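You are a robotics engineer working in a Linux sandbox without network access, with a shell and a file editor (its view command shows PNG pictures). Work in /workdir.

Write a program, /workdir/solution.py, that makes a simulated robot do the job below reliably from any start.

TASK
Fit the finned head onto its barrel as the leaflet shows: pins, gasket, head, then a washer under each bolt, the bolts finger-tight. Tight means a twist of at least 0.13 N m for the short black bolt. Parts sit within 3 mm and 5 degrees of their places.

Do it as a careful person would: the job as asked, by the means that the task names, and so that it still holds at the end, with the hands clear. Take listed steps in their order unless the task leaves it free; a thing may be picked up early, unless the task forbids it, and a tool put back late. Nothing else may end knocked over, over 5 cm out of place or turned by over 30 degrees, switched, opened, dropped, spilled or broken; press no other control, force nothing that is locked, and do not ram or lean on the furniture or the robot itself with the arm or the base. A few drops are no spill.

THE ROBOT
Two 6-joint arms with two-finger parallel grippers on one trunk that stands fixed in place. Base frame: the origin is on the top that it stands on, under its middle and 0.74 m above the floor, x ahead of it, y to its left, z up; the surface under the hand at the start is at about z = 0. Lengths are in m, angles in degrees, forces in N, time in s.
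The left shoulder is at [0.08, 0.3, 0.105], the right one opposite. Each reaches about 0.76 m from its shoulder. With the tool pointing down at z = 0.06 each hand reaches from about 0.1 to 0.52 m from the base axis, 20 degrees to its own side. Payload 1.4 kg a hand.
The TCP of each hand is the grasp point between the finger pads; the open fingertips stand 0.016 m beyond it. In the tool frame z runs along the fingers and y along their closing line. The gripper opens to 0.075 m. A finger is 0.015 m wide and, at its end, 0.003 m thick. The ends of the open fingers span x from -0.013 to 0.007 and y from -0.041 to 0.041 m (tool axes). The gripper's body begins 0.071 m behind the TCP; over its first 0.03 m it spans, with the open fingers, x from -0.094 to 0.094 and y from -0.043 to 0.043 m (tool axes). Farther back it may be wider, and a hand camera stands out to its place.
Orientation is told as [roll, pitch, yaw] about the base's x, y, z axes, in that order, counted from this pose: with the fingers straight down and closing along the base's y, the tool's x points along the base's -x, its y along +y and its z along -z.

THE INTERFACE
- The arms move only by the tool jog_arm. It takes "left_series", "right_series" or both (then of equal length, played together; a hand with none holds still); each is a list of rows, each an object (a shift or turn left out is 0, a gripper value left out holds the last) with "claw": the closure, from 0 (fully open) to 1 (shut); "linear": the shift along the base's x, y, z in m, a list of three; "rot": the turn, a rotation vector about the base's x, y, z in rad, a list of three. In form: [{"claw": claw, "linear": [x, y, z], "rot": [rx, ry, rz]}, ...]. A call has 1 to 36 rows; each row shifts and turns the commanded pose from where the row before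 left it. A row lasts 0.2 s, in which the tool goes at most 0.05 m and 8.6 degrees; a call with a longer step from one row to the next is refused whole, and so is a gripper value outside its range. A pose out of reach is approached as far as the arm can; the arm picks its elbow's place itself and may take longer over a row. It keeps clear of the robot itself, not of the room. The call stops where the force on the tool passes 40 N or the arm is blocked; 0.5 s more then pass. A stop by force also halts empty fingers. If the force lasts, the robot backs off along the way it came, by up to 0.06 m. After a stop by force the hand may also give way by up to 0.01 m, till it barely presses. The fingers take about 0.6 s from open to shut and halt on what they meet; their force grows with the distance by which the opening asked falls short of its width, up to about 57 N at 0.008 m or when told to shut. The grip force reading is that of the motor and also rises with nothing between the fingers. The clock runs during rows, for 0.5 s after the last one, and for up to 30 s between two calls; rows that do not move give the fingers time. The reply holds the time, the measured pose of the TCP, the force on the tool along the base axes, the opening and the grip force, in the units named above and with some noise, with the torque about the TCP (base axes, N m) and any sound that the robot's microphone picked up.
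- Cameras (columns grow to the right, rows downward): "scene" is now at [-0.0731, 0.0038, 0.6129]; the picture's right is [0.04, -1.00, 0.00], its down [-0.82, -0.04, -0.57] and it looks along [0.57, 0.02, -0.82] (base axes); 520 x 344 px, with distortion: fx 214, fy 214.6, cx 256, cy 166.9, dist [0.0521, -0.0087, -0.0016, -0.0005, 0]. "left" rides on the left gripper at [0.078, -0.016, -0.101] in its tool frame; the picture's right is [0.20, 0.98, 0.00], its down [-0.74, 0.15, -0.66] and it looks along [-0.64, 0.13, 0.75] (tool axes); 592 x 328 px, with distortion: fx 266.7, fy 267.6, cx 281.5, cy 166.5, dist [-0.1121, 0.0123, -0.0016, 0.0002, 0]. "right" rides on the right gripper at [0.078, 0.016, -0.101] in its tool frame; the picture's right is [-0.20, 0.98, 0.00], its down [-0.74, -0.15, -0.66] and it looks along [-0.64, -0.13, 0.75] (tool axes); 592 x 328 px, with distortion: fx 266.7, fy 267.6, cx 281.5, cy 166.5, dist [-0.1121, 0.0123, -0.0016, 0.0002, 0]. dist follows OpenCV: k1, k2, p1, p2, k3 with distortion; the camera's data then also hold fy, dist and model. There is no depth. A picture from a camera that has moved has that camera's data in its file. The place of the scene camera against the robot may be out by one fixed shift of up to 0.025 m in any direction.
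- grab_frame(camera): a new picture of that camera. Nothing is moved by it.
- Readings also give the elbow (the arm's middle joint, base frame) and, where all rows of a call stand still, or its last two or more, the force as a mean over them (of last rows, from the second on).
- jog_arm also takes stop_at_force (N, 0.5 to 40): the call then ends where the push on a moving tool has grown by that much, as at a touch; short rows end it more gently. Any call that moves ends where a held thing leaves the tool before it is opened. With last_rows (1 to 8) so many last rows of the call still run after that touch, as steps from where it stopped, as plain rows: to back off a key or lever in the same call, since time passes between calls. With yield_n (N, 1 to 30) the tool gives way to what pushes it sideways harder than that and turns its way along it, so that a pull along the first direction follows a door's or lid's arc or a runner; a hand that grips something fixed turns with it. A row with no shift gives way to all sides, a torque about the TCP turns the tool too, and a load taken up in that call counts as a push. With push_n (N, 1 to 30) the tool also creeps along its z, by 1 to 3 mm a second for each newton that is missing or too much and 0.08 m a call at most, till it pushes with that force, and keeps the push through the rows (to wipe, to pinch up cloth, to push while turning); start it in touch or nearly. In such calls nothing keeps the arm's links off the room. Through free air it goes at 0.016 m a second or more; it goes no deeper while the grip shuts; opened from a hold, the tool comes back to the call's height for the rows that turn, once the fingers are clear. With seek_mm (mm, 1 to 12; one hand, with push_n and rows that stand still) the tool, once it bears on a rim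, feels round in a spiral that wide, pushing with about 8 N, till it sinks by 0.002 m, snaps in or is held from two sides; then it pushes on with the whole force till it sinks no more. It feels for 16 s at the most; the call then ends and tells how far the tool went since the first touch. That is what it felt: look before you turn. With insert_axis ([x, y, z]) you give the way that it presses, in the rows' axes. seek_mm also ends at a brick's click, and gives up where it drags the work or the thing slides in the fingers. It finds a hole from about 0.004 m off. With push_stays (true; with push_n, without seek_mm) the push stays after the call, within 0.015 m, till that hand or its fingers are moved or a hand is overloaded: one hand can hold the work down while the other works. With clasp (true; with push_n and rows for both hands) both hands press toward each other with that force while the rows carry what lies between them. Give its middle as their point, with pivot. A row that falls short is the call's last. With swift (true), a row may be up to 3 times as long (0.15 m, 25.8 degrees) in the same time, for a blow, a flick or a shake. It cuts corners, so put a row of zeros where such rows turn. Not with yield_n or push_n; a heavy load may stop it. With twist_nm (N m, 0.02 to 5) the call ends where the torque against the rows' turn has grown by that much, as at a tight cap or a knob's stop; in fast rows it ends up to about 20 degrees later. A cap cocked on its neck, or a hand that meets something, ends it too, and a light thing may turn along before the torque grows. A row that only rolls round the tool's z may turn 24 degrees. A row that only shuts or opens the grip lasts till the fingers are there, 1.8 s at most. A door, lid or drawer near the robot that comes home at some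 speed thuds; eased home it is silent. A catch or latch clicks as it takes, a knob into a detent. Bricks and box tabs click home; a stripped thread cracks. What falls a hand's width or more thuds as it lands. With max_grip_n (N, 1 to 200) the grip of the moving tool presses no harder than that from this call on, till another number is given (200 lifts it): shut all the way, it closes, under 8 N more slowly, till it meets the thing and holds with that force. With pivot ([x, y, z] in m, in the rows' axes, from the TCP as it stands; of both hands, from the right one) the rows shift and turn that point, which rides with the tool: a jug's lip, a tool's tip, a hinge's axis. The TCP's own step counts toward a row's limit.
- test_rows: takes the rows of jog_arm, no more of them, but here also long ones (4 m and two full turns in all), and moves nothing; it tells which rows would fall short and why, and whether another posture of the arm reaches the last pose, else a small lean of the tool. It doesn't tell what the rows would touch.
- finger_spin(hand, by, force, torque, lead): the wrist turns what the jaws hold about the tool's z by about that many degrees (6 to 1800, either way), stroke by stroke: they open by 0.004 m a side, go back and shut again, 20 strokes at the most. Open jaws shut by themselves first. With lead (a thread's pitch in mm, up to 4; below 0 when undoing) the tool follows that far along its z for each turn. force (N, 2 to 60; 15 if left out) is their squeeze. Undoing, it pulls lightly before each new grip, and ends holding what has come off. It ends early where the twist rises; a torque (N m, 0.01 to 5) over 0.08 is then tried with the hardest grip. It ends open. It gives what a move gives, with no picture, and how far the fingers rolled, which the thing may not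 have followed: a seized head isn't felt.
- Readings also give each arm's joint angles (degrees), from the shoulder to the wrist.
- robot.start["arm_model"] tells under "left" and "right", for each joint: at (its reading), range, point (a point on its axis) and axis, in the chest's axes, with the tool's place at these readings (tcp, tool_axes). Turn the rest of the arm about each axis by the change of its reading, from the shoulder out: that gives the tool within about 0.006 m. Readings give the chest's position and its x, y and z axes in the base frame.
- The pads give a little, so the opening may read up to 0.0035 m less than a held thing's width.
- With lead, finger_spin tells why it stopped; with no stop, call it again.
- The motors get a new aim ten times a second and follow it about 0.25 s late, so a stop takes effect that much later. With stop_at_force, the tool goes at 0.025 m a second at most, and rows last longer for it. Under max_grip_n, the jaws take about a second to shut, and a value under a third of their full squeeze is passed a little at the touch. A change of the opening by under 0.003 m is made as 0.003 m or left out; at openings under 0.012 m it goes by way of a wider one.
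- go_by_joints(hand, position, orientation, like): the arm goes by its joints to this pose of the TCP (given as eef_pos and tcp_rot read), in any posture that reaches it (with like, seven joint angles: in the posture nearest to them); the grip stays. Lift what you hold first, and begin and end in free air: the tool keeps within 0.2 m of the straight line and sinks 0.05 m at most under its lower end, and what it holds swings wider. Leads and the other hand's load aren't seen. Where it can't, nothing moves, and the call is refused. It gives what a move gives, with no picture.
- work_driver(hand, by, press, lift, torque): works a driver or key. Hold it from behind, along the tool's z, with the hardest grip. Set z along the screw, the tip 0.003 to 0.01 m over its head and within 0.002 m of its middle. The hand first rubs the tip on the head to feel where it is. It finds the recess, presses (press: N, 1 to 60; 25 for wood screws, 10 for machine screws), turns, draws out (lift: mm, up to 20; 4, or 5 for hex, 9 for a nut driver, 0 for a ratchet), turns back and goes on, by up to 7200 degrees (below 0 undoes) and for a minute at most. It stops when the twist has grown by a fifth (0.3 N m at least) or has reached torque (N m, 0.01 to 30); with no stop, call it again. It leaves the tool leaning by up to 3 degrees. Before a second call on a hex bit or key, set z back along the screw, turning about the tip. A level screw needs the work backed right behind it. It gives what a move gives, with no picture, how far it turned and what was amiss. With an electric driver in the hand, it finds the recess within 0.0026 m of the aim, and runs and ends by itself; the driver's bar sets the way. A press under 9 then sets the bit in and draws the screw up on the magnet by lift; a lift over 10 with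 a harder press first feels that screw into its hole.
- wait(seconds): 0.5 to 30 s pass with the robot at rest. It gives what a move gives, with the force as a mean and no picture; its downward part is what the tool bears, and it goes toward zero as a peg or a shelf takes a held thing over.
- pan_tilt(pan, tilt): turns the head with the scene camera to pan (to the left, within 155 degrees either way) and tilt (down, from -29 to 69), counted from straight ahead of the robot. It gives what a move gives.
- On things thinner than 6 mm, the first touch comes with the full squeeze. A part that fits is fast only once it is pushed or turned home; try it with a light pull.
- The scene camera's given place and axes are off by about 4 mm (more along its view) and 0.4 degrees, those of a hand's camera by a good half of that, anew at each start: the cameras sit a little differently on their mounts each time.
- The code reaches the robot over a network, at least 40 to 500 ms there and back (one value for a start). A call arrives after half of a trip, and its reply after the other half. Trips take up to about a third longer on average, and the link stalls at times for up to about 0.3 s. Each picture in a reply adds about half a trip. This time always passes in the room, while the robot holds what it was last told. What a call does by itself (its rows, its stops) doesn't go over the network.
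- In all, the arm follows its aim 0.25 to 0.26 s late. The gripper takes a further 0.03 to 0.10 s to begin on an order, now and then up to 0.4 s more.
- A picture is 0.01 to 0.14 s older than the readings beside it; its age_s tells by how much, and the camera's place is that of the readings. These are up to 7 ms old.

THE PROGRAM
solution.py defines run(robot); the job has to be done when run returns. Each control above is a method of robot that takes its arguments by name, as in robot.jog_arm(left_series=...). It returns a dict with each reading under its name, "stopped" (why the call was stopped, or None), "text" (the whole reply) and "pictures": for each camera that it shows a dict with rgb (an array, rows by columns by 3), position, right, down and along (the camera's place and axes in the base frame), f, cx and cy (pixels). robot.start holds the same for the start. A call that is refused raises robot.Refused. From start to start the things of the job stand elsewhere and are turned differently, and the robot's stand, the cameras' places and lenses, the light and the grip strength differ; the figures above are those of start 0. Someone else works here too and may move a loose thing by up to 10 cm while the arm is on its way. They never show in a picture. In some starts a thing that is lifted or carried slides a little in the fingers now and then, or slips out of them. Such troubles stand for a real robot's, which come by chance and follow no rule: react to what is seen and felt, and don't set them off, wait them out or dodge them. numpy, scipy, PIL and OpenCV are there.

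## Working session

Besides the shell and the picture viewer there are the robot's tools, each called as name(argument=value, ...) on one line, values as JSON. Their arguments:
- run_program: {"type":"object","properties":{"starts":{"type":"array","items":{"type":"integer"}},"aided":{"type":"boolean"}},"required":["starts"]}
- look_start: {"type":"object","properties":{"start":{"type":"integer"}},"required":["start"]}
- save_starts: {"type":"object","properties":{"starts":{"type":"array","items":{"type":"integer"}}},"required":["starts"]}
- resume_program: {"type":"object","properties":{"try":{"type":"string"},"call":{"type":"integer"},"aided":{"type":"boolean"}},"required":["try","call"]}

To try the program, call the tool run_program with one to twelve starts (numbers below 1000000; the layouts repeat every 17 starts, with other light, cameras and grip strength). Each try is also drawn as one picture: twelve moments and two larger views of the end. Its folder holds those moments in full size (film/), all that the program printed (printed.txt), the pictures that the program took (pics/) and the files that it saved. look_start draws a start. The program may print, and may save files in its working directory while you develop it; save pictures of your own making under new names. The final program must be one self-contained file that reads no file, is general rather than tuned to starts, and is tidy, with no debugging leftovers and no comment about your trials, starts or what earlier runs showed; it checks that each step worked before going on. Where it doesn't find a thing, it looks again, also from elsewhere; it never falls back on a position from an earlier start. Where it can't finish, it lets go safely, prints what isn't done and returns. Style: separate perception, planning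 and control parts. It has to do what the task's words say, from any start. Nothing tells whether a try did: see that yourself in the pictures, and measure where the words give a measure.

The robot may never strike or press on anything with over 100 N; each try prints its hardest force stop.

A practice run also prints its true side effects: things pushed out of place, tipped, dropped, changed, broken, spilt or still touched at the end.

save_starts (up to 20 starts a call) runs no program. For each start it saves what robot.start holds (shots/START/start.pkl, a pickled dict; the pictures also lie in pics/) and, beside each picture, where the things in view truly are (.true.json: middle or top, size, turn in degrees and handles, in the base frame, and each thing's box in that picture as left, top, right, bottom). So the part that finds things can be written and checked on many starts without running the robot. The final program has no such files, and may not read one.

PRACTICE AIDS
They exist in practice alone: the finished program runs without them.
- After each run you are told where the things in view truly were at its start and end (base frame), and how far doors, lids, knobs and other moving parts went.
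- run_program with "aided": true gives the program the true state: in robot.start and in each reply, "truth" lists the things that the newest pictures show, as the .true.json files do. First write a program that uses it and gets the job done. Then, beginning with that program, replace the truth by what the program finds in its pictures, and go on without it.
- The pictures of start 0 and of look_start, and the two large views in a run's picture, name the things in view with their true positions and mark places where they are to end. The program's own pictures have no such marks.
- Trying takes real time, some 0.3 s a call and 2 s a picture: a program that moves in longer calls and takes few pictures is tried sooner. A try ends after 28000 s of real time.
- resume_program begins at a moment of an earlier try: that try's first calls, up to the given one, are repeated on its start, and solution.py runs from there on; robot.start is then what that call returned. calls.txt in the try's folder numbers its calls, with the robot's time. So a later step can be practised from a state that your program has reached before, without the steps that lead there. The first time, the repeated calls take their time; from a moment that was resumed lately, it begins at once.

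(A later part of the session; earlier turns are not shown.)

```bash
cd /workdir/dev; cat m/h_work.py
```

```text
# ---------------------------------------------------------------- control: moving about and looking

LANDMARKS = ("barrel", "gasket", "head", "gasket board", "bolt board")
SEARCH_TILES = [*box_corners((0.28, 0.46), (-0.42, -0.21, 0, 0.21, 0.42), [0]), *box_corners([0.08], (-0.08, 0.08), [0])]
SMALL_THINGS_LAYER = Block.on(np.eye(4), 0.3, 0, 0, 0.07, 1, 1)


class Workplace:
    """Both arms at the table: leads them about, and finds out with their cameras what is where."""

    def __init__(self, robot):
        self.robot = robot
        self.arms = [Arm(robot, side) for side in ("left", "right")]
        self.arms[0].partner, self.arms[1].partner = self.arms[::-1]
        self.calibration = Calibration([arm.kin for arm in self.arms])
        self.bench, self.scene_offset, self.posts = Bench(), np.zeros(3), {}
        self.last_seen, self.doubts_barrel = {}, False

    def nearer_first(self, point):
        return sorted(self.arms, key=lambda arm: norm(point - arm.kin.base))

    def obstacles(self, arm, but=(), other_at=None, squeeze=0.0):
        other, blocks = arm.partner, self.bench.blocks(but)
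        for block in blocks:
            block.margin = -squeeze if squeeze and block.top > 0.07 else 0.0
        return [TABLE, MAST, *arm_blocks(other.kin, other.q if other_at is None else other_at, other.width, ARMS_APART), *blocks]

    def room(self, arm, width=0.0):
        load = arm.part and np.vstack([block.corners() for block in arm.part.blocks()])
        return Room(arm.kin, [*self.obstacles(arm), SMALL_THINGS_LAYER], max(arm.width, width), load)

    def apart(self, arm, q, other_q):
        """How much room an arm has from the other one."""
        other = arm.partner
        return Room(arm.kin, arm_blocks(other.kin, other_q, other.width, ARMS_APART), arm.width).round_all(q)

    def go(self, arm, q, **options):
        """Leads an arm through free air; sends the other one to its rest if that is in the way."""
        if np.abs(q - arm.q).max() < 1.5:
            return
        other, width = arm.partner, max(arm.width, options.get("width") or 0)
        if other.part is None and self.apart(arm, q, other.q) < 0.015:
            self.park(other)
        try:
            way = self.room(arm, width).route(arm.q, q)
        except NoRoom:
            if other.part is None and np.abs(other.q - PARKED).max() > 5:
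                other.travel(self.room(other).route(other.q, PARKED, thorough=True))
            way = self.room(arm, width).route(arm.q, q, thorough=True)
        arm.travel(way, **options)

    def park(self, arm):
        self.go(arm, PARKED)

    def aligned_picture(self, arm, things, hulls=()):
        """A picture by which the hand's pose has been set right against known things, and whether that worked."""
        picture = arm.picture()
        leeway = spread(2, 0.4) if things == [self.bench["barrel"]] else spread(0.8, 0.2)
        correction = self.bench.register(picture.without(hulls), things, leeway)
        if correction is not None:
            picture.pose, arm.fix = correction @ picture.pose, correction @ arm.fix
        return picture, correction is not None

    # -- the large things

    def scene_pictures(self):
        for pan, tilt in ((0, 55), (25, 60), (-25, 60), (0, 42)):
            self.robot.pan_tilt(pan=pan, tilt=tilt)
            picture = Picture(self.robot.grab_frame(camera="scene")["pictures"]["scene"])
            picture.pose = shift(*self.scene_offset) @ picture.pose
            yield picture

    def find_from_afar(self, names):
        """Finds large things roughly with the scene camera, whose place is set right by what is known."""
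        poses, shapes = {}, {**SHAPES, **{thing.name: thing.outline for thing in self.bench.things}}
        for picture in self.scene_pictures():
            known = [thing for thing in self.bench.all(*LANDMARKS) if thing.name not in names]
            if known:
                correction = self.bench.register(picture, known, spread(6, 0.4))
                picture.pose = picture.pose if correction is None else correction @ picture.pose
            elif "barrel" not in poses:
                barrel = find_large(picture, "barrel", shapes["barrel"], poses)
                self.scene_offset[2] = 0 if barrel is None else DECK_Z - barrel[2, 3]
                picture.pose = shift(*self.scene_offset) @ picture.pose
            for name in names:
                pose = None if name in poses else find_large(picture, name, shapes[name], poses)
                if pose is not None:
                    poses[name] = upright(*pose[:2, 3], LEVELS[name], yaw_of(pose))
            if len(poses) == len(names):
                return poses
        raise Trouble("not found: " + ", ".join(name for name in names if name not in poses))

    def fit_large(self, picture, thing):
        shape = self.bench.shape(thing)
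        if self.calibration.count(kin=picture.kin) < 2:
            return locate(picture, [thing.pose], shape, 56)
        fit = track([picture], thing.pose, shape, spread(3, 0.7), (5, 4, 3, 2, 2))
        if fit.score > 0.75 and self.calibration.count(thing=thing):
            return fit
        poses = [thing.pose @ turn(2, yaw) for yaw in (-4, -2, 0, 2, 4)]
        anew = locate_level(picture, poses, shape, 28, spread((10, 10, 3), (0.7, 0.7, 3)))
        return anew if anew.score > fit.score + 0.05 else fit

    def sight(self, picture, things):
        """Fits the large things that a hand's picture shows; gives those that were found."""
        found = []
        for thing in things:
            eye, others = picture.pose[:3, 3], self.bench.blocks([thing])
            edges = place(thing.pose, thing.outline(place(inv(thing.pose), eye))[:, :3])
            least = 0.35 if "board" in thing.name else 0.5
            if norm(eye - thing.pose[:3, 3]) > 0.42 or view_of(picture, picture.pose, edges, others).mean() < least:
                continue
            fit = self.fit_large(picture, thing)
            fit.score < 0.7 and say(thing.name, 'score %.2f shown %.2f' % (fit.score, fit.shown), untwist(inv(thing.pose) @ fit.pose) / U6)  # DEV
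            if fit.score > 0.6 and fit.shown > 0.3:
                self.calibration.add(picture, thing, fit)
                found.append(thing)
                self.check_front(picture, thing, fit)
        return found

    def check_front(self, picture, thing, fit):
        if thing.name in FRONTS and not thing.fitted:
            exact = copy.copy(picture)
            exact.pose = thing.pose @ inv(self.calibration.sightings[-1][3])
            thing.front_evidence += front_evidence(exact, thing, self.bench.blocks([thing]))
            if thing.front_evidence < 0:
                self.calibration.turn_round(thing)

    def go_to_best(self, arm, views, merit, wanted, allowed=lambda q: True):
        """Takes the hand's camera to the best of some viewpoints that has room."""
        room = self.room(arm)
        ranked = [q for q, _ in sorted(views, key=lambda v: np.abs(v[0] - arm.q).max() / 4000 - merit(*v))]
        for need in (wanted, 0.7 * wanted):
            for q in itertools.islice((q for q in ranked if room.round_all(q) > need and allowed(q)), 4):
                try:
                    way = room.route(arm.q, q, need)
                except NoRoom:
                    continue
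                if np.abs(q - arm.q).max() > 1:
                    arm.travel(way)
                return
        raise NoRoom("no place to look from")

    def calibrate(self, arm):
        """Looks at the barrel from several postures, which shows how the arm differs from its readings."""
        barrel, pictures = self.bench["barrel"], []
        deck = place(barrel.pose, DECK_OUTLINE[::6, :3])
        views = [(q, camera) for q, camera in viewpoints(arm.kin, [barrel.pose[:3, 3]], (0.17, 0.27), (-10, 30))
                 if unit(camera[:3, 3] - barrel.pose[:3, 3])[2] > 0.6 and view_of(arm.lens, camera, deck, []).mean() > 0.9]
        for _ in range(6):
            first = not pictures
            self.go_to_best(arm, views, lambda q, _: self.calibration.gain(arm.kin, q, barrel) / 16
                            - first * norm(q[4:] - (90, 0)) / 300, (0.06, 0.04, 0.03)[len(pictures)])
            picture = arm.picture()
            views = [view for view in views if np.abs(view[0] - arm.q).max() > 10]
            if self.sight(picture, [barrel]):
                self.scene_offset[:2] = (barrel.pose - barrel.first_pose)[:2, 3]
                for thing in self.bench.things:
                    if not self.calibration.count(thing=thing):
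                        thing.pose = shift(*self.scene_offset[:2]) @ thing.first_pose
                if not first:
                    self.sight(picture, self.bench.all(*LANDMARKS[1:]))
                pictures.append(picture)
            if len(pictures) == 3:
                return pictures
        raise Trouble(f"the {arm.side} hand's camera doesn't find the barrel")

    def make_sure_of_front(self, thing):
        """Looks at a thing from further sides till it is plain which way its front points."""
        for arm in self.nearer_first(thing.pose[:3, 3]) * 2:
            if thing.front_evidence > 0.45 and self.calibration.count(thing=thing):
                return
            others = self.bench.blocks([thing])
            edges = place(thing.pose, thing.outline(Z)[::5, :3])

            def merit(_, camera):
                fronts = [front_view(arm.lens, camera, thing.pose @ turn(2, yaw), thing.name, others) for yaw in (0, 180)]
                return max(fronts) + 2 * min(view_of(arm.lens, camera, edges, others).mean(), 0.8)
            self.park(arm.partner)
            views = [view for view in viewpoints(arm.kin, [edges.mean(0)], (0.17, 0.3), (-10, 45))
                     if np.abs(view[0] - arm.q).max() > 15]
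            self.go_to_best(arm, views, merit, 0.03)
            self.sight(arm.picture(), self.bench.all(*LANDMARKS))
        if thing.front_evidence < 0.15:
            raise Trouble(f"the front of the {thing.name} can't be made out")

    def find_barrel_again(self):
        """Finds the barrel if it isn't where it was; it keeps what has been fitted to it."""
        for arm in self.arms:
            self.park(arm)
        old, pose = self.bench["barrel"], self.find_from_afar(["barrel"])["barrel"]
        if norm((pose - old.pose)[:2, 3]) > 0.01:
            barrel = Thing("barrel", min((pose, pose @ turn(2, 180)), key=lambda p: norm(p - old.pose)))
            barrel.fitted, barrel.front_evidence, self.posts = old.fitted, bool(old.fitted), {}
            self.bench.things[self.bench.things.index(old)] = barrel
            self.make_sure_of_front(barrel)

    def search_for_plate(self, name):
        """Looks for the gasket or the head: round where it was last, then wherever the scene camera sees its colour."""
        def spots():
            yield self.last_seen[name]
            for arm in self.arms:
                self.park(arm)
            yield from [spot for picture in self.scene_pictures() for spot in patches(picture, *PAINTS[name])[:1]]
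        for spot in spots():
            arm = self.nearer_first(spot)[0]
            self.park(arm.partner)
            with self.bench.supposing(Thing(name, self.bench["barrel"].pose @ SEATS[name][0])):
                pictures = self.comb(arm, shift(*spot[:2]), (0.04, 0.04), 3)
            self.align(pictures)
            pose = find_aslant(pictures, name)
            if pose is not None:
                self.bench.things.append(Thing(name, pose))
                return self.make_sure_of_front(self.bench[name])
        raise Trouble(f"the {name} isn't found")

    def view_stack(self, arm, marks, cover, hulls=(), liking=lambda camera: 0, allowed=lambda q: True, aligning=True):
        """A picture from a place where the hand's camera sees some points on or over the stack, and the stack to align it by."""
        barrel = self.bench["barrel"]
        stack, others = place(barrel.pose, barrel.outline(Z)[::8, :3]), self.bench.blocks([barrel]) * aligning
        if arm not in self.posts:
            self.posts[arm] = list(viewpoints(arm.kin, [barrel.pose[:3, 3] + 0.03 * Z], (0.16, 0.42), (-15, 55), 2500, 150))

        def shown(camera):
            return view_of(arm.lens, camera, marks, cover).mean(), view_of(arm.lens, camera, stack, others).mean()

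        def merit(_, camera):
            sight = marks.mean(0) - camera[:3, 3]
            return (2 * np.minimum(shown(camera), (1, 0.85)).sum() - 4 * max(norm(sight), 0.17)
                    - 2 * abs(unit(sight)[2] + 0.65) + liking(camera))
        views = self.posts[arm] + [(arm.q, arm.kin.true(arm.q) @ arm.kin.mount)]
        views = [(q, camera) for q, camera in views if min(shown(camera)) > 0.35]
        for _ in range(3):
            self.go_to_best(arm, views, merit, 0.03, allowed)
            picture, aligned = self.aligned_picture(arm, [barrel], hulls) if aligning else (arm.picture(), True)
            if aligned:
                say('   view merit %.2f' % merit(0, picture.pose), 'sight', marks.mean(0) - picture.pose[:3, 3])  # DEV
                return picture
            views = [view for view in views if np.abs(view[0] - arm.q).max() > 20]
        self.doubts_barrel = True
        raise Trouble("the barrel isn't where it was")

    def seat_pictures(self, part):
        """Pictures from two sides of a place on the stack where a part may be."""
        marks, cover = place(part.pose, marks_of(part.name)), self.bench.blocks()
        marks = marks[np.min([block.distance(marks) for block in cover], 0) > 0]
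        arm, pictures = self.nearer_first(part.middle)[0], []

        def liking(camera):
            return sum(2 * min(norm((camera - picture.pose)[:3, 3]) / 0.15, 1) for picture in pictures)
        with self.bench.supposing(part):
            self.park(arm.partner)
            for _ in range(2):
                pictures.append(self.view_stack(arm, marks, cover, liking=liking, aligning=part.name not in FRONTS))
        return pictures

    # -- the small parts

    def comb(self, arm, middle, half, count, pictures=(), calibrating=False):
        """Takes pictures till the table round a place has been seen from several sides."""
        grid = box_corners(*[np.arange(-h - 0.1, h + 0.101, 0.02) for h in half], [0])
        weights = np.exp(-norm(np.maximum(np.abs(grid[:, :2]) - half, 0), axis=1) / 0.08)
        spots, blocks, pictures = place(middle, grid), [MAST_FOOT, *self.bench.blocks()], list(pictures)
        tops = heights([block for thing in self.bench.all(*LANDMARKS) for block in thing.blocks()], spots)
        spots[:, 2] = tops + 0.012
        weights = weights * within_reach(spots) * np.where(tops > 0.037, 3, 1) * (tops < 0.0385)
        spots, weights = spots[weights > 0], weights[weights > 0]
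        coverage = Coverage(spots, weights, blocks)
        views = list(viewpoints(arm.kin, spots[weights > 0.5 * min(weights.max(), 1)], (0.2, 0.3), (-25, 15)))
        for picture in pictures:
            coverage.add(picture)
        for _ in range(count):
            self.go_to_best(arm, views, lambda _, camera: coverage.gain(arm.lens, camera), 0.03)
            pictures.append(arm.picture())
            if calibrating:
                self.sight(pictures[-1], self.bench.all(*LANDMARKS))
            coverage.add(pictures[-1])
        return pictures

    def align(self, pictures):
        for picture in pictures:
            picture.pose = picture.kin.true(picture.q) @ picture.kin.mount
            correction = self.bench.register(picture, self.bench.all(*LANDMARKS), spread(1.2, 0.3))
            picture.pose = picture.pose if correction is None else correction @ picture.pose

    def missing(self, name):
        """How many parts of a kind are neither fitted nor known to lie somewhere."""
        return len(SEATS[name]) - len(self.bench.known(name))

    def note_parts(self, name, pictures, middle, radius, on_stack=False, doubt=0.0):
        """Adds the parts that some pictures show round a place to what is known.

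        The doubt counts against each metre that a part would have gone from where one was last.
        """
        found = PartFinder(name, pictures, self.bench, on_stack).find(middle, radius)
        for known in self.bench.all(name):     # one that has been pushed by another may be taken for both
            alike = [part for part in found if part.trust > SURE and lies(part.pose) and overlap(part, known)]
            known.pose = alike[0].pose if len(alike) > 1 and lies(known.pose) else known.pose
        for part in found:
            part.trust -= 0.1 * sum(overlap(part, other) for other in self.bench.disproved if other.name == name)
            part.trust -= doubt * max(norm((part.middle - self.last_seen[name])[:2]) - 0.15, 0)
            rivals = self.bench.known(name) + self.bench.all("washer", "bolt") * (name == "pin")
            say('   candidate', name, '%.2f' % part.trust, part.middle * 1e3, 'L' * bool(lies(part.pose)), dev_miss(part)) if part.trust > 0.6 else None  # DEV
            if part.trust > SURE and self.missing(name) and not any(overlap(part, other) for other in rivals):
                self.bench.things.append(part)

    def search_for(self, name):
        """Looks for missing small parts: round where one was last, then all over the table."""
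        wanted, last_seen = self.missing(name), self.last_seen[name] * (1, 1, 0)
        tiles = sorted(SEARCH_TILES, key=lambda p: norm(p - last_seen))
        for doubt, middle in itertools.product((0.6, 0.0), [last_seen] * 2 + tiles):
            arm = self.nearer_first(middle)[0]
            self.park(arm.partner)
            pictures = self.comb(arm, shift(*middle), (0.09, 0.09), 4)
            self.align(pictures)
            self.note_parts(name, pictures, middle, 0.2, doubt=doubt)
            if self.missing(name) < wanted:
                return
        raise Failure(f"a {name} is nowhere to be found")

    def look_at_hands(self):
        """Finds how the cameras sit on the hands, and takes the arms out of the scene camera's view."""
        for arm in self.arms:
            self.calibration.see_fingers(arm.kin, arm.picture(self.robot.start["pictures"][arm.side]), arm.width)
            arm.travel([PARKED])
            self.calibration.see_fingers(arm.kin, arm.picture(), arm.width)
            arm.grip(0.026)
            arm.picture()

    def survey(self):
        """Calibrates the arms and finds everything."""
        for arm in self.arms:
            self.park(arm)
        self.scene_offset, self.posts = np.zeros(3), {}
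        poses = self.find_from_afar(list(LEVELS))
        self.bench.things = [Thing(name, poses[name]) for name in LEVELS]
        pictures = {}
        for arm, name in zip(self.arms, ("gasket board", "bolt board")):
            seen = self.calibrate(arm)
            pictures[name] = self.comb(arm, self.bench[name].pose, BODIES[name][0][4:], 6, seen, calibrating=True)
            self.park(arm)
            if not self.calibration.count(thing=self.bench[name]):
                raise Trouble(f"the hand's camera doesn't find the {name}")
        self.bench["leaflet"].pose = self.find_from_afar(["leaflet"])["leaflet"]
        for board, names in (("gasket board", ["pin"]), ("bolt board", ["washer", "bolt"])):
            self.align(pictures[board])
            for name in names:
                self.last_seen[name] = self.bench[board].pose[:3, 3]
                self.note_parts(name, pictures[board], self.last_seen[name], 0.26)
        for name in FRONTS:
            self.make_sure_of_front(self.bench[name])
```

```bash
cd /workdir/dev; cat m/b_parts.py; cat off.py; cat res.sh sum.sh build.sh x20.py
```

```text
# ---------------------------------------------------------------- perception: the parts

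# The barrel's and the gasket's frames lie in their top faces, all others at the thing's bottom
# (a bolt's at its tip). The fronts point along -y.
BOARD_Z, DECK_Z, GASKET_Z = 0.008, 0.090, 0.024
GASKET_THICKNESS, BOSS_HEIGHT, WASHER_THICKNESS = 0.002, 0.032, 0.004
PIN_LENGTH, PIN_DEPTH, SHANK_LENGTH, FLANGE_TOP, BOLT_LENGTH = 0.024, 0.012, 0.045, 0.0463, 0.058
BOLT_HOLES = np.array([(0.038, 0.034), (-0.038, 0.034), (-0.038, -0.034), (0.038, -0.034)])
PIN_HOLES = np.array([(0.043, -0.008), (-0.043, -0.008)])
LEAFLET_FOOT, LEAFLET_TOP = np.array([0.2105, -0.0925, 0.013]), np.array([0.2105, 0.054, 0.265])

# Boxes are (x, y, low, high, half x, half y), cylinders (x, y, low, high, radius).
BODIES = {
    "barrel": [(0, 0, -0.09, 0, 0.058, 0.054), (0, 0, -0.09, -0.076, 0.085, 0.072)],
    "gasket": [(0, 0, -0.002, 0, 0.056, 0.052), (0, -0.063, -0.002, 0, 0.014, 0.011)],
    "head": [(0, 0, 0, BOSS_HEIGHT, 0.056, 0.052), (0, 0, 0, 0.0522, 0.014), (0, 0, 0, 0.0555, 0.0093)],
    "gasket board": [(0, 0, 0, 0.008, 0.105, 0.105), (0.07, -0.0025, 0.008, 0.0182, 0.014, 0.045),
                     (-0.0045, 0.01, 0.008, 0.022, 0.005, 0.06), (-0.0665, 0.01, 0.008, 0.022, 0.005, 0.06)],
    "bolt board": [(0, 0, 0, 0.008, 0.135, 0.105), (0, 0.075, 0.008, 0.038, 0.1, 0.014),
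                   (0.0555, -0.021, 0.008, 0.016, 0.004, 0.06), (0.1055, -0.021, 0.008, 0.016, 0.004, 0.06)],
    "pin": [(0, 0, 0, PIN_LENGTH, 0.005)],
    "washer": [(0, 0, 0, WASHER_THICKNESS, 0.0115)],
    "bolt": [(0, 0, 0.0012, SHANK_LENGTH, 0.00473), (0, 0, SHANK_LENGTH, FLANGE_TOP, 0.01035),
             (0, 0, FLANGE_TOP, BOLT_LENGTH, 0.0088)]}


def plate_outline(bolt_hole, pin_hole, bore, shade):
    return np.vstack([arc(x, y, 0, bolt_hole, 16, shade) for x, y in BOLT_HOLES]
                     + [arc(x, y, 0, pin_hole, 16, shade) for x, y in PIN_HOLES]
                     + [arc(0, 0, 0, bore, 40), rounded_box(0.056, 0.052, 0.012, 0)])


def head_top():
    fins = [segment((k * 0.0102 + s * 0.0015, -s * half, 0.03), (k * 0.0102 + s * 0.0015, s * half, 0.03), count, 1)
            for k in range(-5, 6) for s in (1, -1) for half, count in [(0.05, 10) if abs(k) < 3 else (0.018, 4)]]
    bosses = [arc(x, y, BOSS_HEIGHT, radius, count, shade) for x, y in BOLT_HOLES
              for radius, count, shade in ((0.0135, 26, 0), (0.0056, 16, -1))]
    return np.vstack(fins + bosses + [arc(0, 0, 0.0522, 0.014, 24), arc(0, 0, 0.0555, 0.0093, 20)])


DECK_OUTLINE = plate_outline(0.0052, 0.00506, 0.026, -1)
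GASKET_OUTLINE = plate_outline(0.0056, 0.00525, 0.02675, 0)
HEAD_OUTLINE = head_top()


def head_outline(eye):
    return unhidden(HEAD_OUTLINE, eye, BODIES["head"][1:] + [(x, y, 0, BOSS_HEIGHT, 0.0135) for x, y in BOLT_HOLES])


def board_outline(name, eye):
    board, rack = BODIES[name][:2]
    return np.vstack([box_edges(*board, eye, 120), box_edges(*rack, eye, 70, -1)])


def leaflet_outline(eye):
    corners = np.array([LEAFLET_FOOT, LEAFLET_TOP, LEAFLET_TOP * (-1, 1, 1), LEAFLET_FOOT * (-1, 1, 1)])
    return np.vstack([segment(a, b, 30, 1) for a, b in zip(corners, np.roll(corners, -1, 0))])


def pin_outline(eye):
    rings = [arc(0, 0, z, radius, 14) for z, radius in ((0, 0.0038), (0.0011, 0.005), (0.0229, 0.005), (0.024, 0.0038))]
    outline = unhidden(np.vstack(rings + [flanks(0, 0, 0.0011, 0.0229, 0.005, eye, 12)]), eye, [(0, 0, 0.0011, 0.0229, 0.005)])
    streak = flanks(*unit(eye[:2]) * 0.0048, 0.0011, 0.0229, 0.0014, eye, 12, 1)
    return np.vstack([outline, streak]) if abs(unit(eye)[2]) < 0.45 else outline


def washer_outline(eye):
    top, bottom = (WASHER_THICKNESS, 0.0005) if eye[2] > 0 else (0, WASHER_THICKNESS - 0.0005)
    rings = [arc(0, 0, top, 0.0115, 30), arc(0, 0, top, 0.0052, 20), arc(0, 0, bottom, 0.0114, 30)]
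    return unhidden(np.vstack(rings), eye, [(0, 0, *sorted((top, bottom)), 0.0114)])


def bolt_outline(eye):
    shank, flange, hexagon = BODIES["bolt"]
    edges = [flanks(*shank, eye, 20, -1), flanks(*flange, eye, 1, -1), arc(0, 0, shank[2], shank[4], 14),
             arc(0, 0, flange[2], flange[4], 24), arc(0, 0, flange[3], flange[4], 24), arc(0, 0, BOLT_LENGTH, hexagon[4], 14)]
    return unhidden(np.vstack(edges), eye, BODIES["bolt"])


SHAPES = {"barrel": lambda eye: DECK_OUTLINE, "gasket": lambda eye: GASKET_OUTLINE, "head": head_outline,
          "gasket board": lambda eye: board_outline("gasket board", eye),
          "bolt board": lambda eye: board_outline("bolt board", eye), "leaflet": leaflet_outline,
          "pin": pin_outline, "washer": washer_outline, "bolt": bolt_outline}

# One finger, in the tool's frame with its pad at y = 0: its outline and its two convex pieces.
FINGER_EDGE = np.array([(-50.5, 2.16, -36.0), (-6.29, -0.46, 13.13), (5.32, 0.14, 15.27), (6.22, 2.62, 15.24),
                        (6.4, 7.43, -12.55), (6.51, 22.36, -48.46), (3.28, 26.32, -52.48)]) * MM
FINGER_HULLS = [np.array([(6.5, 0, 15.5), (6.5, 2.7, 15.5), (-6.5, 0, 13.5), (-6.5, 2.7, 13.5), (7, 7.5, -12),
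                          (7, 0, -12), (-29, 0, -12), (-25, 7, -12)]) * MM,
                np.array([(7, 7.5, -12), (7, 0, -12), (-29, 0, -12), (-25, 7, -12), (7, 25, -54), (7, 26, -66),
                          (7, 0, -71), (-64, 0, -52), (-55, 24, -52), (-64, 0, -71), (-55, 24, -71)]) * MM]


def both_fingers(points, width):
    return [(points + Y * width / 2) * (1, side, 1) for side in (1, -1)]


def finger_outline(width):
    return np.vstack([segment(a, b, count, shade) for corners, shade in zip(both_fingers(FINGER_EDGE, width), (1, -1))
                      for a, b, count in zip(corners, corners[1:], (16, 4, 2, 10, 16, 3))])


def hand_hulls(width):
    """The convex pieces of a hand that its own camera sees, in the tool's frame."""
    rail = np.array(list(itertools.product((-0.05, 0.008), np.linspace(-0.055, 0.055, 5), (-0.061, -0.075))))
    return [piece for hull in FINGER_HULLS for piece in both_fingers(hull, width)] + [rail]


class Block:
    """A solid: a box, or a cylinder about its z axis. An arm has to keep a margin from it."""
    margin = 0.0

    def __init__(self, pose, half, is_round=False):
        self.pose, self.inverse, self.half, self.is_round = pose, inv(pose), np.array(half, float), is_round

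    @classmethod
    def on(cls, base, x, y, low, high, half_x, half_y=None):
        return cls(base @ shift(x, y, (low + high) / 2), (half_x, half_y or half_x, (high - low) / 2), half_y is None)

    @classmethod
    def rod(cls, a, b, radius):
        pose = twist(np.r_[(a + b) / 2, aligning(Z + 1e-9 * X, b - a)])
        return cls(pose, (radius, radius, norm(b - a) / 2 + 0.8 * radius), True)

    def corners(self):
        return place(self.pose, box_corners(*[(-h, h) for h in self.half]))

    def outer_points(self):
        """Points whose hull is the solid."""
        if not self.is_round:
            return self.corners()
        return place(self.pose, np.vstack([ring(z, self.half[0] + 0.002, 12) for z in (-self.half[2], self.half[2])]))

    @property
    def top(self):
        return self.corners()[:, 2].max()

    def distance(self, points):
        local = np.abs(place(self.inverse, points))
        if self.is_round:
            local[..., 0], local[..., 1] = np.hypot(local[..., 0], local[..., 1]), 0
        beyond = local - self.half
        return norm(np.maximum(beyond, 0), axis=-1) + np.minimum(beyond.max(-1), 0)

    def hides(self, eye, points):
        half = np.maximum(self.half - 0.0008, 0.0004)
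        start = place(self.inverse, points)
        ray = place(self.inverse, eye) - start + 1e-12
        a, b = (-half - start) / ray, (half - start) / ray
        return np.maximum(np.minimum(a, b).max(-1), 0) < np.minimum(np.maximum(a, b).min(-1), 1)


TABLE = Block.on(np.eye(4), 0.3, 0, -0.2, 0, 1.5, 1.5)
MAST = Block.rod(np.zeros(3), np.array([-0.05, 0, 0.65]), 0.05)     # it bears the scene camera
MAST_FOOT = Block.on(np.eye(4), 0, 0, 0, 0.13, 0.047)


def in_sight(eye, points, blocks):
    return ~np.any([np.zeros(np.shape(points)[:-1], bool)] + [block.hides(eye, points) for block in blocks], 0)


def view_of(lens, camera, points, blocks):
    """Which points a camera like that of a picture would show from a pose."""
    return lens.shows(lens.project(place(inv(camera), points))) & in_sight(camera[:3, 3], points, blocks)


class Thing:
    """Something on the table, with the parts that are fitted to it, whose poses count from its own."""

    def __init__(self, name, pose):
        self.name, self.pose, self.fitted = name, pose, []
        self.first_pose, self.leeway = pose, np.array([0.03, 0.03, 0.0003, 0.2])
        self.front_evidence, self.trust = 0.0, 1.0

    @property
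    def middle(self):
        return place(self.pose, Z * BODIES[self.name][-1][3] / 2)

    def blocks(self, base=np.eye(4)):
        pose = base @ self.pose
        if self.name == "leaflet":
            rise = LEAFLET_TOP - LEAFLET_FOOT
            page = shift(0, *(LEAFLET_FOOT + rise / 2)[1:]) @ twist(np.r_[0, 0, 0, aligning(Z, rise)])
            return [Block(pose @ page @ shift(0, 0.04, -0.006), (LEAFLET_TOP[0] + 0.003, 0.043, norm(rise) / 2 + 0.009))]
        return ([Block.on(pose, *body) for body in BODIES[self.name]]
                + [block for part in self.fitted for block in part.blocks(pose)])

    def outline(self, eye):
        """The edges of the thing, or of the uppermost plate on it, that the small parts on it leave to be seen."""
        plates = [Thing(self.name, np.eye(4))] + [part for part in self.fitted if part.name in ("gasket", "head")]
        top = plates[-1]
        outline = carried(top.pose, SHAPES[top.name](place(inv(top.pose), eye)))
        return unhidden(outline, eye, [(*part.pose[:2, 3], low + part.pose[2, 3] - 0.001, high + part.pose[2, 3], radius)
                                       for part in self.fitted if part not in plates
                                       for _, _, low, high, radius in BODIES[part.name]])


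class Bench:
    """All that is known to be on the table."""

    def __init__(self):
        self.things, self.disproved = [], []

    def __getitem__(self, name):
        return self.all(name)[0]

    def all(self, *names):
        return [thing for thing in self.things if thing.name in names]

    def known(self, name):
        """The parts of a kind whose places are known, be they loose or fitted."""
        barrel = self["barrel"]
        return self.all(name) + [Thing(name, barrel.pose @ part.pose) for part in barrel.fitted if part.name == name]

    @contextlib.contextmanager
    def supposing(self, thing):
        """For a while, counts on a thing that may be there."""
        self.things.append(thing)
        try:
            yield
        finally:
            self.things.remove(thing)

    def is_over_stack(self, point):
        return np.all(np.abs(place(inv(self["barrel"].pose), point)[:2]) < (0.065, 0.06))

    def blocks(self, but=()):
        return [block for thing in self.things if thing not in but for block in thing.blocks()]

    def shape(self, thing):
        """A thing's shape without the edges that other things hide."""
        pose, others = thing.pose, self.blocks([thing])
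        others = [block for block in others if block.distance(pose[:3, 3]) < 0.25]

        def outline(eye):
            edges = thing.outline(eye)
            shown = in_sight(place(pose, eye), place(pose, edges[:, :3]), others)
            return edges[shown] if shown.sum() > 8 else edges
        return outline

    def register(self, picture, things, leeway):
        """The correction of a picture's pose by which it shows things where they are known to be, or None."""
        eye = picture.pose[:3, 3]
        edges = np.vstack([carried(t.pose, self.shape(t)(place(inv(t.pose), eye))) for t in things])
        edges = edges[picture.shows(picture.pixels(edges[:, :3])) & (norm(edges[:, :3] - eye, axis=1) < eye[2] + 0.3)]
        if len(edges) < 30:
            return None
        middle = shift(*edges[:, :3].mean(0))
        edges = carried(inv(middle), edges)
        fit = track([picture], middle, lambda eye: edges, leeway, (5, 4, 3, 2, 2))
        if fit.score < 0.75:
            slid = search(picture, [middle], lambda eye: edges, 16)[0]
            slid = middle @ shift(*place(inv(middle), slid[:3, 3]))
            fit = max(fit, track([picture], slid, lambda eye: edges, 2 * leeway, (5, 4, 3, 2, 2), middle),
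                      key=lambda f: f.score)
        (fit.score < 0.66 or norm((middle - fit.pose)[:3, 3]) > 0.003) and say('   register', len(things), len(edges), 'score %.2f' % fit.score, untwist(inv(middle) @ fit.pose) / U6)  # DEV
        return middle @ inv(fit.pose) if fit.score > 0.55 else None
# offline access to checkpoints
exec(open('/workdir/dev/lib.py').read())
_say=say
exec(open('/workdir/dev/harness.py').read())
def say(*a): print('  ',*a)
def dev_miss(p): return ''
def load(run,ck):
    j=DevUnpickler(open(rundir(run)+'/ck_%s.pkl'%ck,'rb')).load()
    j.arms[0].partner,j.arms[1].partner=j.arms[::-1]
    return j
def state(j,run,n):
    x=[l[3] for l in log(run)[1:] if l[3]['n']==n][0]
    for a in j.arms: a.reading=x[a.side][0].copy(); a.play=np.zeros(6); a.width=x[a.side][2]
    return x
#!/bin/bash
# res.sh RUN FIRST LAST [extra python]  -> builds a resume program, prints try and call
cd /workdir/dev
D=$(ls -d ../runs/$1* | head -1); N=$(basename $D)
cat > xr.py <<F


def body(j):
    DEV['allow'] = 1
    $4
    dev_steps(j, $2, $3)


def run(robot): dev_run(robot, Job, body, '/workdir/runs/$N/ck_s$2.pkl')
F
./build.sh xr.py; echo $N; grep "CHECKPOINT s$2 " $D/out.txt
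#!/bin/bash
# sum.sh RUN [starts] : troubles only
cd /workdir/runs; R=$1; shift
for d in ${@:-$(ls -d ${R}_* | sed 's/.*start//')}; do f=${R}_start$d/out.txt; echo "-- $d: $(tail -1 $f | cut -c1-60)"
awk '/=====/{step=$(NF-1)" "$NF} /^\[[0-9]/{n=$1} /trying again|GAVE UP|Error|giving up|\[stop\].*(force|block|robot)/{print "  " n " " step ": " substr($0,1,130)} /^   at \[/{gsub(/[\[\]\047(),]/,""); print "       " substr($0,16,120)}' $f | sed 's/trying again, because//' | uniq | grep -v "^       " | head -${N:-8}; done
#!/bin/bash
cd /workdir/dev
cat $(for f in $(cat order.txt); do echo m/$f.py; done) harness.py "$@" > ../solution.py
python3 -c "import ast;ast.parse(open('/workdir/solution.py').read())"


def body(j):
    DEV['max_calls'] = 1100
    seed = int(j.robot.start['left_eef_pos'][2] * 1e4 + j.robot.start['right_eef_pos'][2] * 1e8)
    DEV['rng'] = np.random.default_rng(seed)
    u = DEV['rng'].random()
    kind = 0 if u < 0.25 else 1 if u < 0.5 else 2
    DEV['allow'] = 16; DEV['p'] = 0.8; DEV['from'] = 0.2
    try:
        j.look_at_hands(); j.persist(j.survey)
        checkpoint(j, 's0')
        plain = any(norm(j.bench['barrel'].pose[:2, 3] - p) < 0.009 for p in ((.277, .073), (.347, .069)))
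        DEV['drops'] = [] if plain else [['pin', 'gasket', 'gasket', 'washer', 'bolt'], ['pin', 'gasket', 'head', 'washer', 'washer'], ['bolt'] * 3][kind]
        say('DROPS', DEV['drops'])
        dev_steps(j, 0, 12 if plain else (10, 8, 12)[kind])
    except (Trouble, Failure) as e: say('GAVE UP', e)
    j.persist(j.clear_hands)


def run(robot): dev_run(robot, Job, body)
```

```bash
cd /workdir/dev; cat m/e_find.py; for s in 165 168; do echo == $s; grep -n "DROP\|trying again\|PLAN\|CHECKPOINT\|=====" ../runs/054_start$s/out.txt | cut -c1-200 | tail -32; done
```

```text
# ---------------------------------------------------------------- perception: finding the large things

LEVELS = {"barrel": DECK_Z, "gasket": GASKET_Z, "head": BOARD_Z, "gasket board": 0.0, "bolt board": 0.0, "leaflet": 0.0}
# The colours that give things away, how high they are at first, and how wide a patch of them is at least.
PAINTS = {"barrel": ("blue", 0.012, 0.05), "gasket": ("copper", GASKET_Z, 0.05), "head": ("red", 0.063, 0.012)}
PAINTED_SPOTS = {"gasket": np.vstack([rounded_box(0.0525, 0.0485, 0.009, 0)[::4, :3], ring(0, 0.0305, 16)]),
                 "head": ring(0.0555, 0.005, 12)}
PAINT_BOOST = {"gasket": 2, "head": 1}
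BORNE = {"gasket board": "gasket", "bolt board": "head"}


def painted(rgb, colour, boost=1):
    """Which pixels have a colour, once the light's own colour is taken out; a boost lets blurred ones pass."""
    r, g, b = np.moveaxis((rgb + 8) / np.median(rgb + 8, (0, 1)), -1, 0) ** boost
    return {"blue": (b > 1.35 * r) & (b > 1.15 * g), "copper": (r > 1.3 * g) & (g > 1.17 * b),
            "red": (r > 1.45 * g) & (g < 1.2 * b)}[colour]


def within_reach(points):
    """Whether places lie in front of the arms' feet, or between them and beside the mast."""
    x, y = points[..., 0], np.abs(points[..., 1])
    return (x > np.where(y < 0.17, -0.06, 0.1)) & (x < 0.62) & (y < 0.62) & (np.hypot(x, y) > 0.05)


def patches(picture, colour, z, least):
    """Where patches of a colour would be if they lay at a height, the largest first."""
    mask = cv2.erode((painted(picture.smooth, colour) & ~picture.hidden).astype(np.uint8), np.ones((3, 3)))
    contours, _ = cv2.findContours(cv2.dilate(mask, np.ones((5, 5))), cv2.RETR_EXTERNAL, cv2.CHAIN_APPROX_SIMPLE)
    found = []
    for contour in contours:
        rim = picture.on_level(cv2.convexHull(contour)[:, 0], z)
        middle, size, _ = cv2.minAreaRect(rim[:, :2].astype(np.float32))
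        if min(size) > least and within_reach(np.array(middle)):
            found.append((min(size), np.r_[middle, z]))
    return [point for _, point in sorted(found, key=lambda f: -f[0])]


def find_large(picture, name, shape, found):
    """Looks for a large thing in a picture from afar, for a board round the part that it bears; gives its pose or None."""
    if name in PAINTS:
        spots, yaws = patches(picture, *PAINTS[name])[:3], np.arange(0, 180, 6)
    elif name in BORNE:
        steps, yaws = np.arange(-0.09, 0.1, 0.06), np.arange(-114, -65, 4)
        spots = box_corners(steps, steps, [0]) + found[BORNE[name]][:3, 3] if BORNE[name] in found else []
    else:
        spots, yaws = box_corners(np.arange(0.49, 0.75, 0.08), np.arange(-0.2, 0.21, 0.08), [0]), np.arange(-114, -65, 4)
    poses = [upright(x, y, LEVELS[name], yaw) for x, y, _ in spots for yaw in yaws]
    fit = poses and locate_level(picture, poses, shape, 20, spread(20, (0.4, 0.4, 6)), 8)
    return fit.pose if fit and fit.score * fit.shown > 0.55 else None


def paint_share(pictures, name, pose):
    """How much of a plate's coloured face has that colour in the pictures."""
    shares = [look_up(picture, np.where(picture.hidden, np.nan, painted(picture.smooth, PAINTS[name][0], PAINT_BOOST[name])),
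                      place(pose, PAINTED_SPOTS[name])) for picture in pictures]
    return agreed(np.concatenate(shares))


def find_aslant(pictures, name):
    """Looks for a plate that may lie aslant, on the table or on the stack; gives its pose or None."""
    (colour, height, least), shape = PAINTS[name], SHAPES[name]
    top = height - LEVELS[name]
    for angles, levels in (((11,), (0.012, DECK_Z + 0.01)), ((25, 39, 53, 67), (0.045,))):
        tilts = [twist(np.r_[0, 0, 0, v]) for angle in angles for v in ring(0, angle * DEG, 3 + angle // 4)] + [np.eye(4)]
        fits = []
        for picture, level in itertools.product(pictures, levels):
            for spot in patches(picture, colour, level + top, 0.5 * least)[:2]:
                poses = [shift(*spot) @ tilt @ upright(0, 0, -top, yaw) for tilt in tilts for yaw in range(0, 180, 9)]
                fits += [track([picture], pose, shape, spread(10, 6)) for pose in search(picture, poses, shape, 32)[:4]]
        fits = [track(pictures, fit.pose, shape, spread(8, 4), (8, 6, 5, 4, 3, 2, 2))
                for fit in sorted(fits, key=lambda fit: -fit.support)[:10]]
        best = max((fit for fit in fits if paint_share(pictures, name, fit.pose) > 0.5), key=lambda fit: fit.support, default=None)
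        best and say('   aslant %.2f %.2f paint %.2f tilt %.1f' % (best.support, best.shown, paint_share(pictures, name, best.pose), angle_between(best.pose[:3, 2], Z)), best.pose[:3, 3] * 1e3, dev_miss(Thing(name, best.pose)))  # DEV
        if best and best.support > 0.48:
            return best.pose
    return None


# What marks a thing's front: the mix of log colours that is high on the mark, by how much,
# spots on the mark, plain spots beside it, and the way that they face.
FRONTS = {"barrel": ((-0.33, -0.33, -0.33), 0.6, box_corners((-0.044, -0.042, 0.042, 0.044), (-0.007, -0.009), [0]),
                     box_corners((-0.033, 0.033), (-0.016, -0.008, 0), [0]), Z),
          "gasket": ((1, 0, -1), 0.6, box_corners((-0.008, 0, 0.008), (-0.06, -0.066), [0]),
                     box_corners((-0.046, -0.04, 0.04, 0.046), (-0.062, -0.068), [0]), Z),
          "head": ((0.5, 0.5, -1), 0.36, box_corners(np.linspace(-0.015, 0.015, 7), [-0.052], (0.005, 0.009)),
                   box_corners((-0.034, -0.027, 0.027, 0.034), [-0.052], (0.005, 0.009)), -Y)}


def front_view(lens, camera, pose, name, blocks):
    """How well a camera would see the mark of a thing's front at a pose, from 0 to 1."""
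    _, _, mark, plain, facing = FRONTS[name]
    shares = [view_of(lens, camera, place(pose, spots), blocks).mean() for spots in (mark, plain)]
    square = unit(camera[:3, 3] - place(pose, mark.mean(0))) @ pose[:3, :3] @ facing
    return np.clip((square - 0.2) / 0.25, 0, 1) * np.clip(2 * shares[0] - 0.8, 0, 1) * (shares[1] > 0.4)


def front_evidence(picture, thing, blocks):
    """Above zero where a picture shows the thing's front to be where it is taken to be, else below."""
    mix, contrast, *spots, _ = FRONTS[thing.name]
    evidence = 0.0
    for sign, pose in ((1, thing.pose), (-1, thing.pose @ turn(2, 180))):
        view = front_view(picture, picture.pose, pose, thing.name, blocks)
        if view > 0:
            shown = [p[view_of(picture, picture.pose, p, blocks)] for p in (place(pose, s) for s in spots)]
            mark, plain = (np.median(np.log(picture.sample(picture.pixels(p))[0].clip(0) + 8) @ mix) for p in shown)
            evidence += sign * view * np.clip((mark - plain) / contrast * 2.5 - 1.25, -1, 1)
    return evidence
== 165
13:[53 127s c17] CHECKPOINT s0 call 53
14:[53 127s c17] DROPS ['pin', 'gasket', 'head', 'washer', 'washer']
15:[53 127s c17] ===== 0 pin 0
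16:[53 127s c18] PLAN pin left cost 0.3  at [279.15 266.26  20.  ] tilt 15 -> 15
24:trying again, because the arm INJECTED: the held thing left the tool
31:[78 183s c25] PLAN pin left cost 0.3  at [372.95  93.73 102.12] tilt 25 -> 25
42:[105 236s c27] CHECKPOINT s1 call 105
43:[105 236s c27] ===== 1 pin 1
44:[105 236s c28] PLAN pin left cost 0.1  at [456.57 268.71  20.02] tilt 25 -> 25
56:[138 288s c30] CHECKPOINT s2 call 138
57:[138 288s c30] ===== 2 gasket 0
58:[138 288s c30] PLAN gasket left cost 0.7  at [384.95 297.68  24.34] tilt 10 -> 10
75:[173 341s c32] CHECKPOINT s3 call 173
76:[173 341s c32] ===== 3 head 0
77:[173 341s c32] PLAN head right cost 0.1  at [ 310.25 -141.53   35.64] tilt 25 -> 25
85:trying again, because the arm INJECTED: the held thing left the tool
95:[240 554s c101] PLAN head right cost 1.2  at [338.45 -81.15  66.22] tilt 56 -> 25
99:[245 564s c102] PLAN head right cost 5.3 detour at [336.21 -80.18  79.57] tilt 40 -> 41
101:trying again, because no grip reaches the head
105:trying again, because no grip reaches the head
111:trying again, because no grip reaches the head
114:[313 810s c202] PLAN head right cost 1.2  at [338.04 -81.8   65.69] tilt 56 -> 25
119:trying again, because no grip reaches the head
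123:trying again, because no grip reaches the head
126:trying again, because no grip reaches the head
129:trying again, because no grip reaches the head
133:trying again, because no grip reaches the head
139:trying again, because the head isn't found
== 168
14:[55 134s c18] DROPS ['pin', 'gasket', 'gasket', 'washer', 'bolt']
15:[55 134s c18] ===== 0 pin 0
16:[55 134s c19] PLAN pin left cost 0.2  at [246.35 130.94  20.1 ] tilt 25 -> 25
27:[81 181s c22] CHECKPOINT s1 call 81
28:[81 181s c22] ===== 1 pin 1
29:[81 181s c23] PLAN pin left cost 0.1  at [306.85 158.71  20.08] tilt 25 -> 25
37:trying again, because the arm INJECTED: the held thing left the tool
45:[112 245s c47] PLAN pin left cost 6.7 detour at [382.71  82.82   5.26] tilt 30 -> 40
51:[128 298s c48] PLAN pin left cost 2.6  at [338.34 379.34   5.  ] tilt -38 -> 52
56:trying again, because the hand doesn't get to the pin
58:[139 322s c53] PLAN pin left cost 4.1  at [337.15 379.93   4.92] tilt -29 -> 60
63:trying again, because the hand doesn't get to the pin
65:[151 353s c68] PLAN pin left cost 6.2  at [337.38 380.05   4.52] tilt -38 -> 52
70:trying again, because the hand doesn't get to the pin
72:[163 394s c85] PLAN pin left cost 7.3  at [336.99 379.96   4.48] tilt -29 -> 60
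77:trying again, because the hand doesn't get to the pin
79:[174 436s c105] PLAN pin left cost 7.5 detour at [337.18 379.98   4.27] tilt -11 -> -12
85:[193 494s c107] PLAN pin right cost 2.9  at [158.66   2.43   5.  ] tilt -30 -> 60
104:[231 579s c113] CHECKPOINT s2 call 231
105:[231 579s c113] ===== 2 gasket 0
106:[231 579s c114] PLAN gasket left cost 0.8  at [313.34 239.35  24.29] tilt 10 -> 10
114:trying again, because the arm INJECTED: the held thing left the tool
120:[258 636s c119] PLAN gasket left cost 1.5  at [345.25 163.39  22.15] tilt 10 -> 10
128:trying again, because the arm INJECTED: the held thing left the tool
137:trying again, because no grip reaches the gasket
142:trying again, because no grip reaches the gasket
146:trying again, because no grip reaches the gasket
151:trying again, because no grip reaches the gasket
156:trying again, because no grip reaches the gasket
160:trying again, because no grip reaches the gasket
166:trying again, because no grip reaches the gasket
170:trying again, because no grip reaches the gasket
```

```bash
cd /workdir/dev; cat harness.py; for s in $(seq 149 160); do grep -i -c "" ../runs/053_start$s/printed.txt >/dev/null; echo "$s: $(grep 'trying again' ../runs/053_start$s/printed.txt | sed 's/trying again, because //' | tr '\n' ';')"; done
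```

```text
# ================================================================ dev harness
import sys, pickle, time, traceback
np.set_printoptions(precision=2, suppress=True, linewidth=220)
U6 = spread(1, 1)


class Logged:
    def __init__(s, robot, n0=0):
        s.__dict__.update(robot=robot, start=robot.start, Refused=robot.Refused, n=n0, truth=robot.start.get('truth'), t=0, job=None, f=open('log.pkl', 'wb'))
        pickle.dump(('start', {}, robot.start, {}), s.f)

    def __getattr__(s, name):
        if name.startswith('__'): raise AttributeError(name)
        def call(**k):
            s.n += 1
            DEV['calls'] = DEV.get('calls', 0) + 1; assert DEV['calls'] < DEV.get('max_calls', 1400), 'too many calls'
            extra = {'n': s.n}
            if s.job is not None:
                for a in s.job.arms: extra[a.side] = (a.q.copy(), a.kin.flaws.copy(), a.width, a.aim.copy())
                extra['things'] = [(t.name, t.pose.copy(), [(p.name, p.pose.copy()) for p in t.fitted]) for t in s.job.bench.things]
            cut = name == 'jog_arm' and dev_drop(s.job, k)
            r = getattr(s.robot, name)(**k)
            if cut:
                pickle.dump((name, k, r, extra), s.f); s.n += 1; extra = dict(extra, n=s.n)
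                k = {cut: [{'claw': 1.0}] * 4}; r = dict(s.robot.jog_arm(**k), stopped='INJECTED: the held thing left the tool')
            pickle.dump((name, k, r, extra), s.f); s.f.flush()
            if r.get('truth'): s.truth = r['truth']
            s.t = r.get('time_s', s.t)
            if r.get('stopped'): print('   [stop]', s.n, name, r['stopped'])
            return r
        return call

    def __reduce__(s): return (int, (s.n,))


DEV = {}
def tr(name): return [o for o in DEV['robot'].truth or [] if name in o['name'] and 'yaw' in o]
def say(*a): print('[%d %.0fs c%.0f]' % (DEV['robot'].n, DEV['robot'].t, time.process_time()), *a, flush=True)


class DevPickler(pickle.Pickler):
    def persistent_id(s, o):
        if isinstance(o, type) and globals().get(o.__name__) is o: return o.__name__


class DevUnpickler(pickle.Unpickler):
    def persistent_load(s, name): return globals()[name]


def checkpoint(job, name):
    job.arms[0].note(job.robot.wait(seconds=0.5))
    job.dev_truth = job.robot.truth
    DevPickler(open('ck_%s.pkl' % name, 'wb')).dump(job); say('CHECKPOINT', name, 'call', job.robot.n)


def dev_run(robot, make, body, resume=None):
    sys.stdout = open('out.txt', 'w'); t0 = time.time()
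    if resume:
        job = DevUnpickler(open(resume, 'rb')).load(); lr = DEV['robot'] = Logged(robot, job.robot); job.robot = lr
        lr.truth = lr.truth or job.dev_truth
        for a in job.arms: a.robot = lr
        job.arms[0].partner, job.arms[1].partner = job.arms[::-1]; job.__dict__.setdefault('turned', [0] * 4); job.__dict__.setdefault('tried', {}); job.__dict__.setdefault('doubts_barrel', False); job.posts = {}
        for n in ('pin', 'washer', 'bolt'): job.last_seen.setdefault(n, job.bench['gasket board' if n == 'pin' else 'bolt board'].pose[:3, 3])
        for a in job.arms: a.__dict__.setdefault('is_shut', False); a.__dict__.setdefault('kicked', np.zeros((2, 6), bool))
    else:
        lr = DEV['robot'] = Logged(robot); job = make(lr)
    lr.job = job
    try: body(job)
    except Exception: traceback.print_exc(file=sys.stdout)
    say('end; real %.0f s' % (time.time() - t0))


DEVN = {'pin': 'locating pin', 'washer': 'thick washer', 'bolt': 'short black bolt', 'head': 'finned cylinder head', 'gasket': 'copper head gasket'}
def dev_miss(part):
    """believed minus true, in mm, with the barrel's own offset taken out"""
    r = DEV['robot']; T = [o for o in r.truth or [] if 'yaw' in o]
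    for o in T:
        if o['name'] == 'finned cylinder barrel': DEV['barrel'] = o
    C = [o for o in T if o['name'] == DEVN[part.name]]
    if not C or 'barrel' not in DEV: return ''
    b = DEV['barrel']; W = upright(*b['centre'][:2], DECK_Z, b['yaw']); B = r.job.bench['barrel'].pose
    mid = place(part.pose, {'gasket': (0, -.011, -.001), 'head': (0, 0, .028)}[part.name]) if part.name in FRONTS else part.middle
    mid = place(W @ inv(B), mid) if norm((mid - B[:3, 3])[:2]) < 0.08 else mid + (W - B)[:3, 3]
    o = min(C, key=lambda o: norm(o['centre'] - mid))
    return '{vs true %s tilt %s}' % (((mid - o['centre']) * 1e3).round(1), o['tilt'])


def dev_retry(trace=False):
    if isinstance(sys.exc_info()[1], AssertionError): raise
    if not isinstance(sys.exc_info()[1], Trouble): traceback.print_exc(file=sys.stdout)
    if trace: print('   at', [(f.name, f.lineno) for f in traceback.extract_tb(sys.exc_info()[2])])
    DEV['retries'] = DEV.get('retries', 0) + 1
    assert DEV['retries'] <= DEV.get('allow', 4), 'too many retries'


def dev_drop(job, k):
    """opens the hand on the way, to practise the recovery"""
    key = next(x for x in k if x.endswith('_series')); arm = job and job.arms[key[0] == 'r']
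    if not arm or not arm.part or arm.part.name not in DEV.get('drops', []): return
    way = np.cumsum([norm(r.get('linear', [0, 0])[:2]) for r in k[key]])
    if way[-1] < 0.07 or DEV['rng'].random() > DEV.get('p', 1): return
    DEV['drops'].remove(arm.part.name)
    i = int(np.searchsorted(way, way[-1] * DEV['rng'].uniform(DEV.get('from', 0.15), 0.98)))
    k[key] = [dict(r) for r in k[key][:i + 3]]; k[key][i]['claw'] = max(0.0, 1 - (arm.width + 0.02) / 0.075)
    say('INJECT drop', arm.part.name, 'share %.2f' % (way[i] / way[-1]))
    return key


def dev_fault(name):
    if name in DEV.get('faults', []):
        DEV['faults'].remove(name); raise Trouble('INJECTED fault with ' + name)


STEPS = [(n, k) for n in ('pin', 'gasket', 'head', 'washer', 'bolt') for k in range(len(SEATS[n]))] + [('spin', k) for k in (0, 2, 1, 3)]
def dev_steps(j, first=0, last=99):
    for i, (n, k) in list(enumerate(STEPS))[first:last]:
        say('=====', i, n, k)
        if n == 'spin': j.persist(j.tighten, k, tries=5)
        else: j.persist(j.fit_part, n, k, tries=10)
        checkpoint(j, 's%d' % (i + 1))
149: 
150: a washer has been pushed aside;the arm stopped in row 12 (left hand): the held thing left the tool;
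151: 
152: 
153: the arm stopped in row 12 (left hand): the held thing left the tool;
154: the arm stopped in row 7 (right hand): the held thing left the tool;
155: the arm stopped in row 7 (left hand): the held thing left the tool;the hand doesn't get to the bolt;the fingers didn't close on the bolt as planned;
156: the arm stopped in row 6 (left hand): the held thing left the tool;
157: the fingers don't hold the bolt's head;
158: the arm stopped in row 11 (right hand): the held thing left the tool;
159: 
160: the hand doesn't get to the bolt;the bolt can't be brought over its seat;the arm stopped in row 8 (left hand): the held thing left the tool;the arm stopped in row 14 (right hand): the held thing left the tool;the arm stopped in row 12 (left hand): the held thing left the tool;
```

```bash
cd /workdir/runs; for f in */out.txt; do awk -v f=$f '/=====/{step=$(NF-1)} /trying again.*left the tool/ && !/INJECTED/{print step, f}' $f; done | sort | awk '{c[$1]++; s[$1]=s[$1]" "$2} END{for(k in c) print k, c[k]}'; echo; ls -d 04[5-9]_* 05[0-4]_* | cut -d_ -f1 | uniq -c; ls 053_start150; head -30 053_start150/calls.txt | cut -c1-150
```

```text
washer 3
gasket 9
bolt 10
pin 3
spin 1
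head 3

     12 045
     12 046
     12 047
     12 048
     10 049
     12 050
     12 051
     12 052
     12 053
     12 054
calls.txt
film
film.png
pics
printed.txt
solution.py
1 0.8 s go_by_joints
2 4.2 s jog_arm
3 4.2 s grab_frame
4 6.0 s jog_arm
5 6.1 s grab_frame
6 6.9 s go_by_joints
7 10.2 s jog_arm
8 10.3 s grab_frame
9 12.1 s jog_arm
10 12.1 s grab_frame
11 13.3 s pan_tilt
12 13.4 s grab_frame
13 19.3 s jog_arm
14 19.3 s grab_frame
15 24.7 s jog_arm
16 24.8 s grab_frame
17 31.0 s jog_arm
18 31.1 s grab_frame
19 35.9 s jog_arm
20 36.0 s grab_frame
21 40.5 s jog_arm
22 40.6 s grab_frame
23 46.2 s jog_arm
24 46.2 s grab_frame
25 49.1 s jog_arm
26 49.1 s grab_frame
27 53.9 s jog_arm
28 54.0 s grab_frame
29 61.4 s jog_arm
30 61.5 s grab_frame
```

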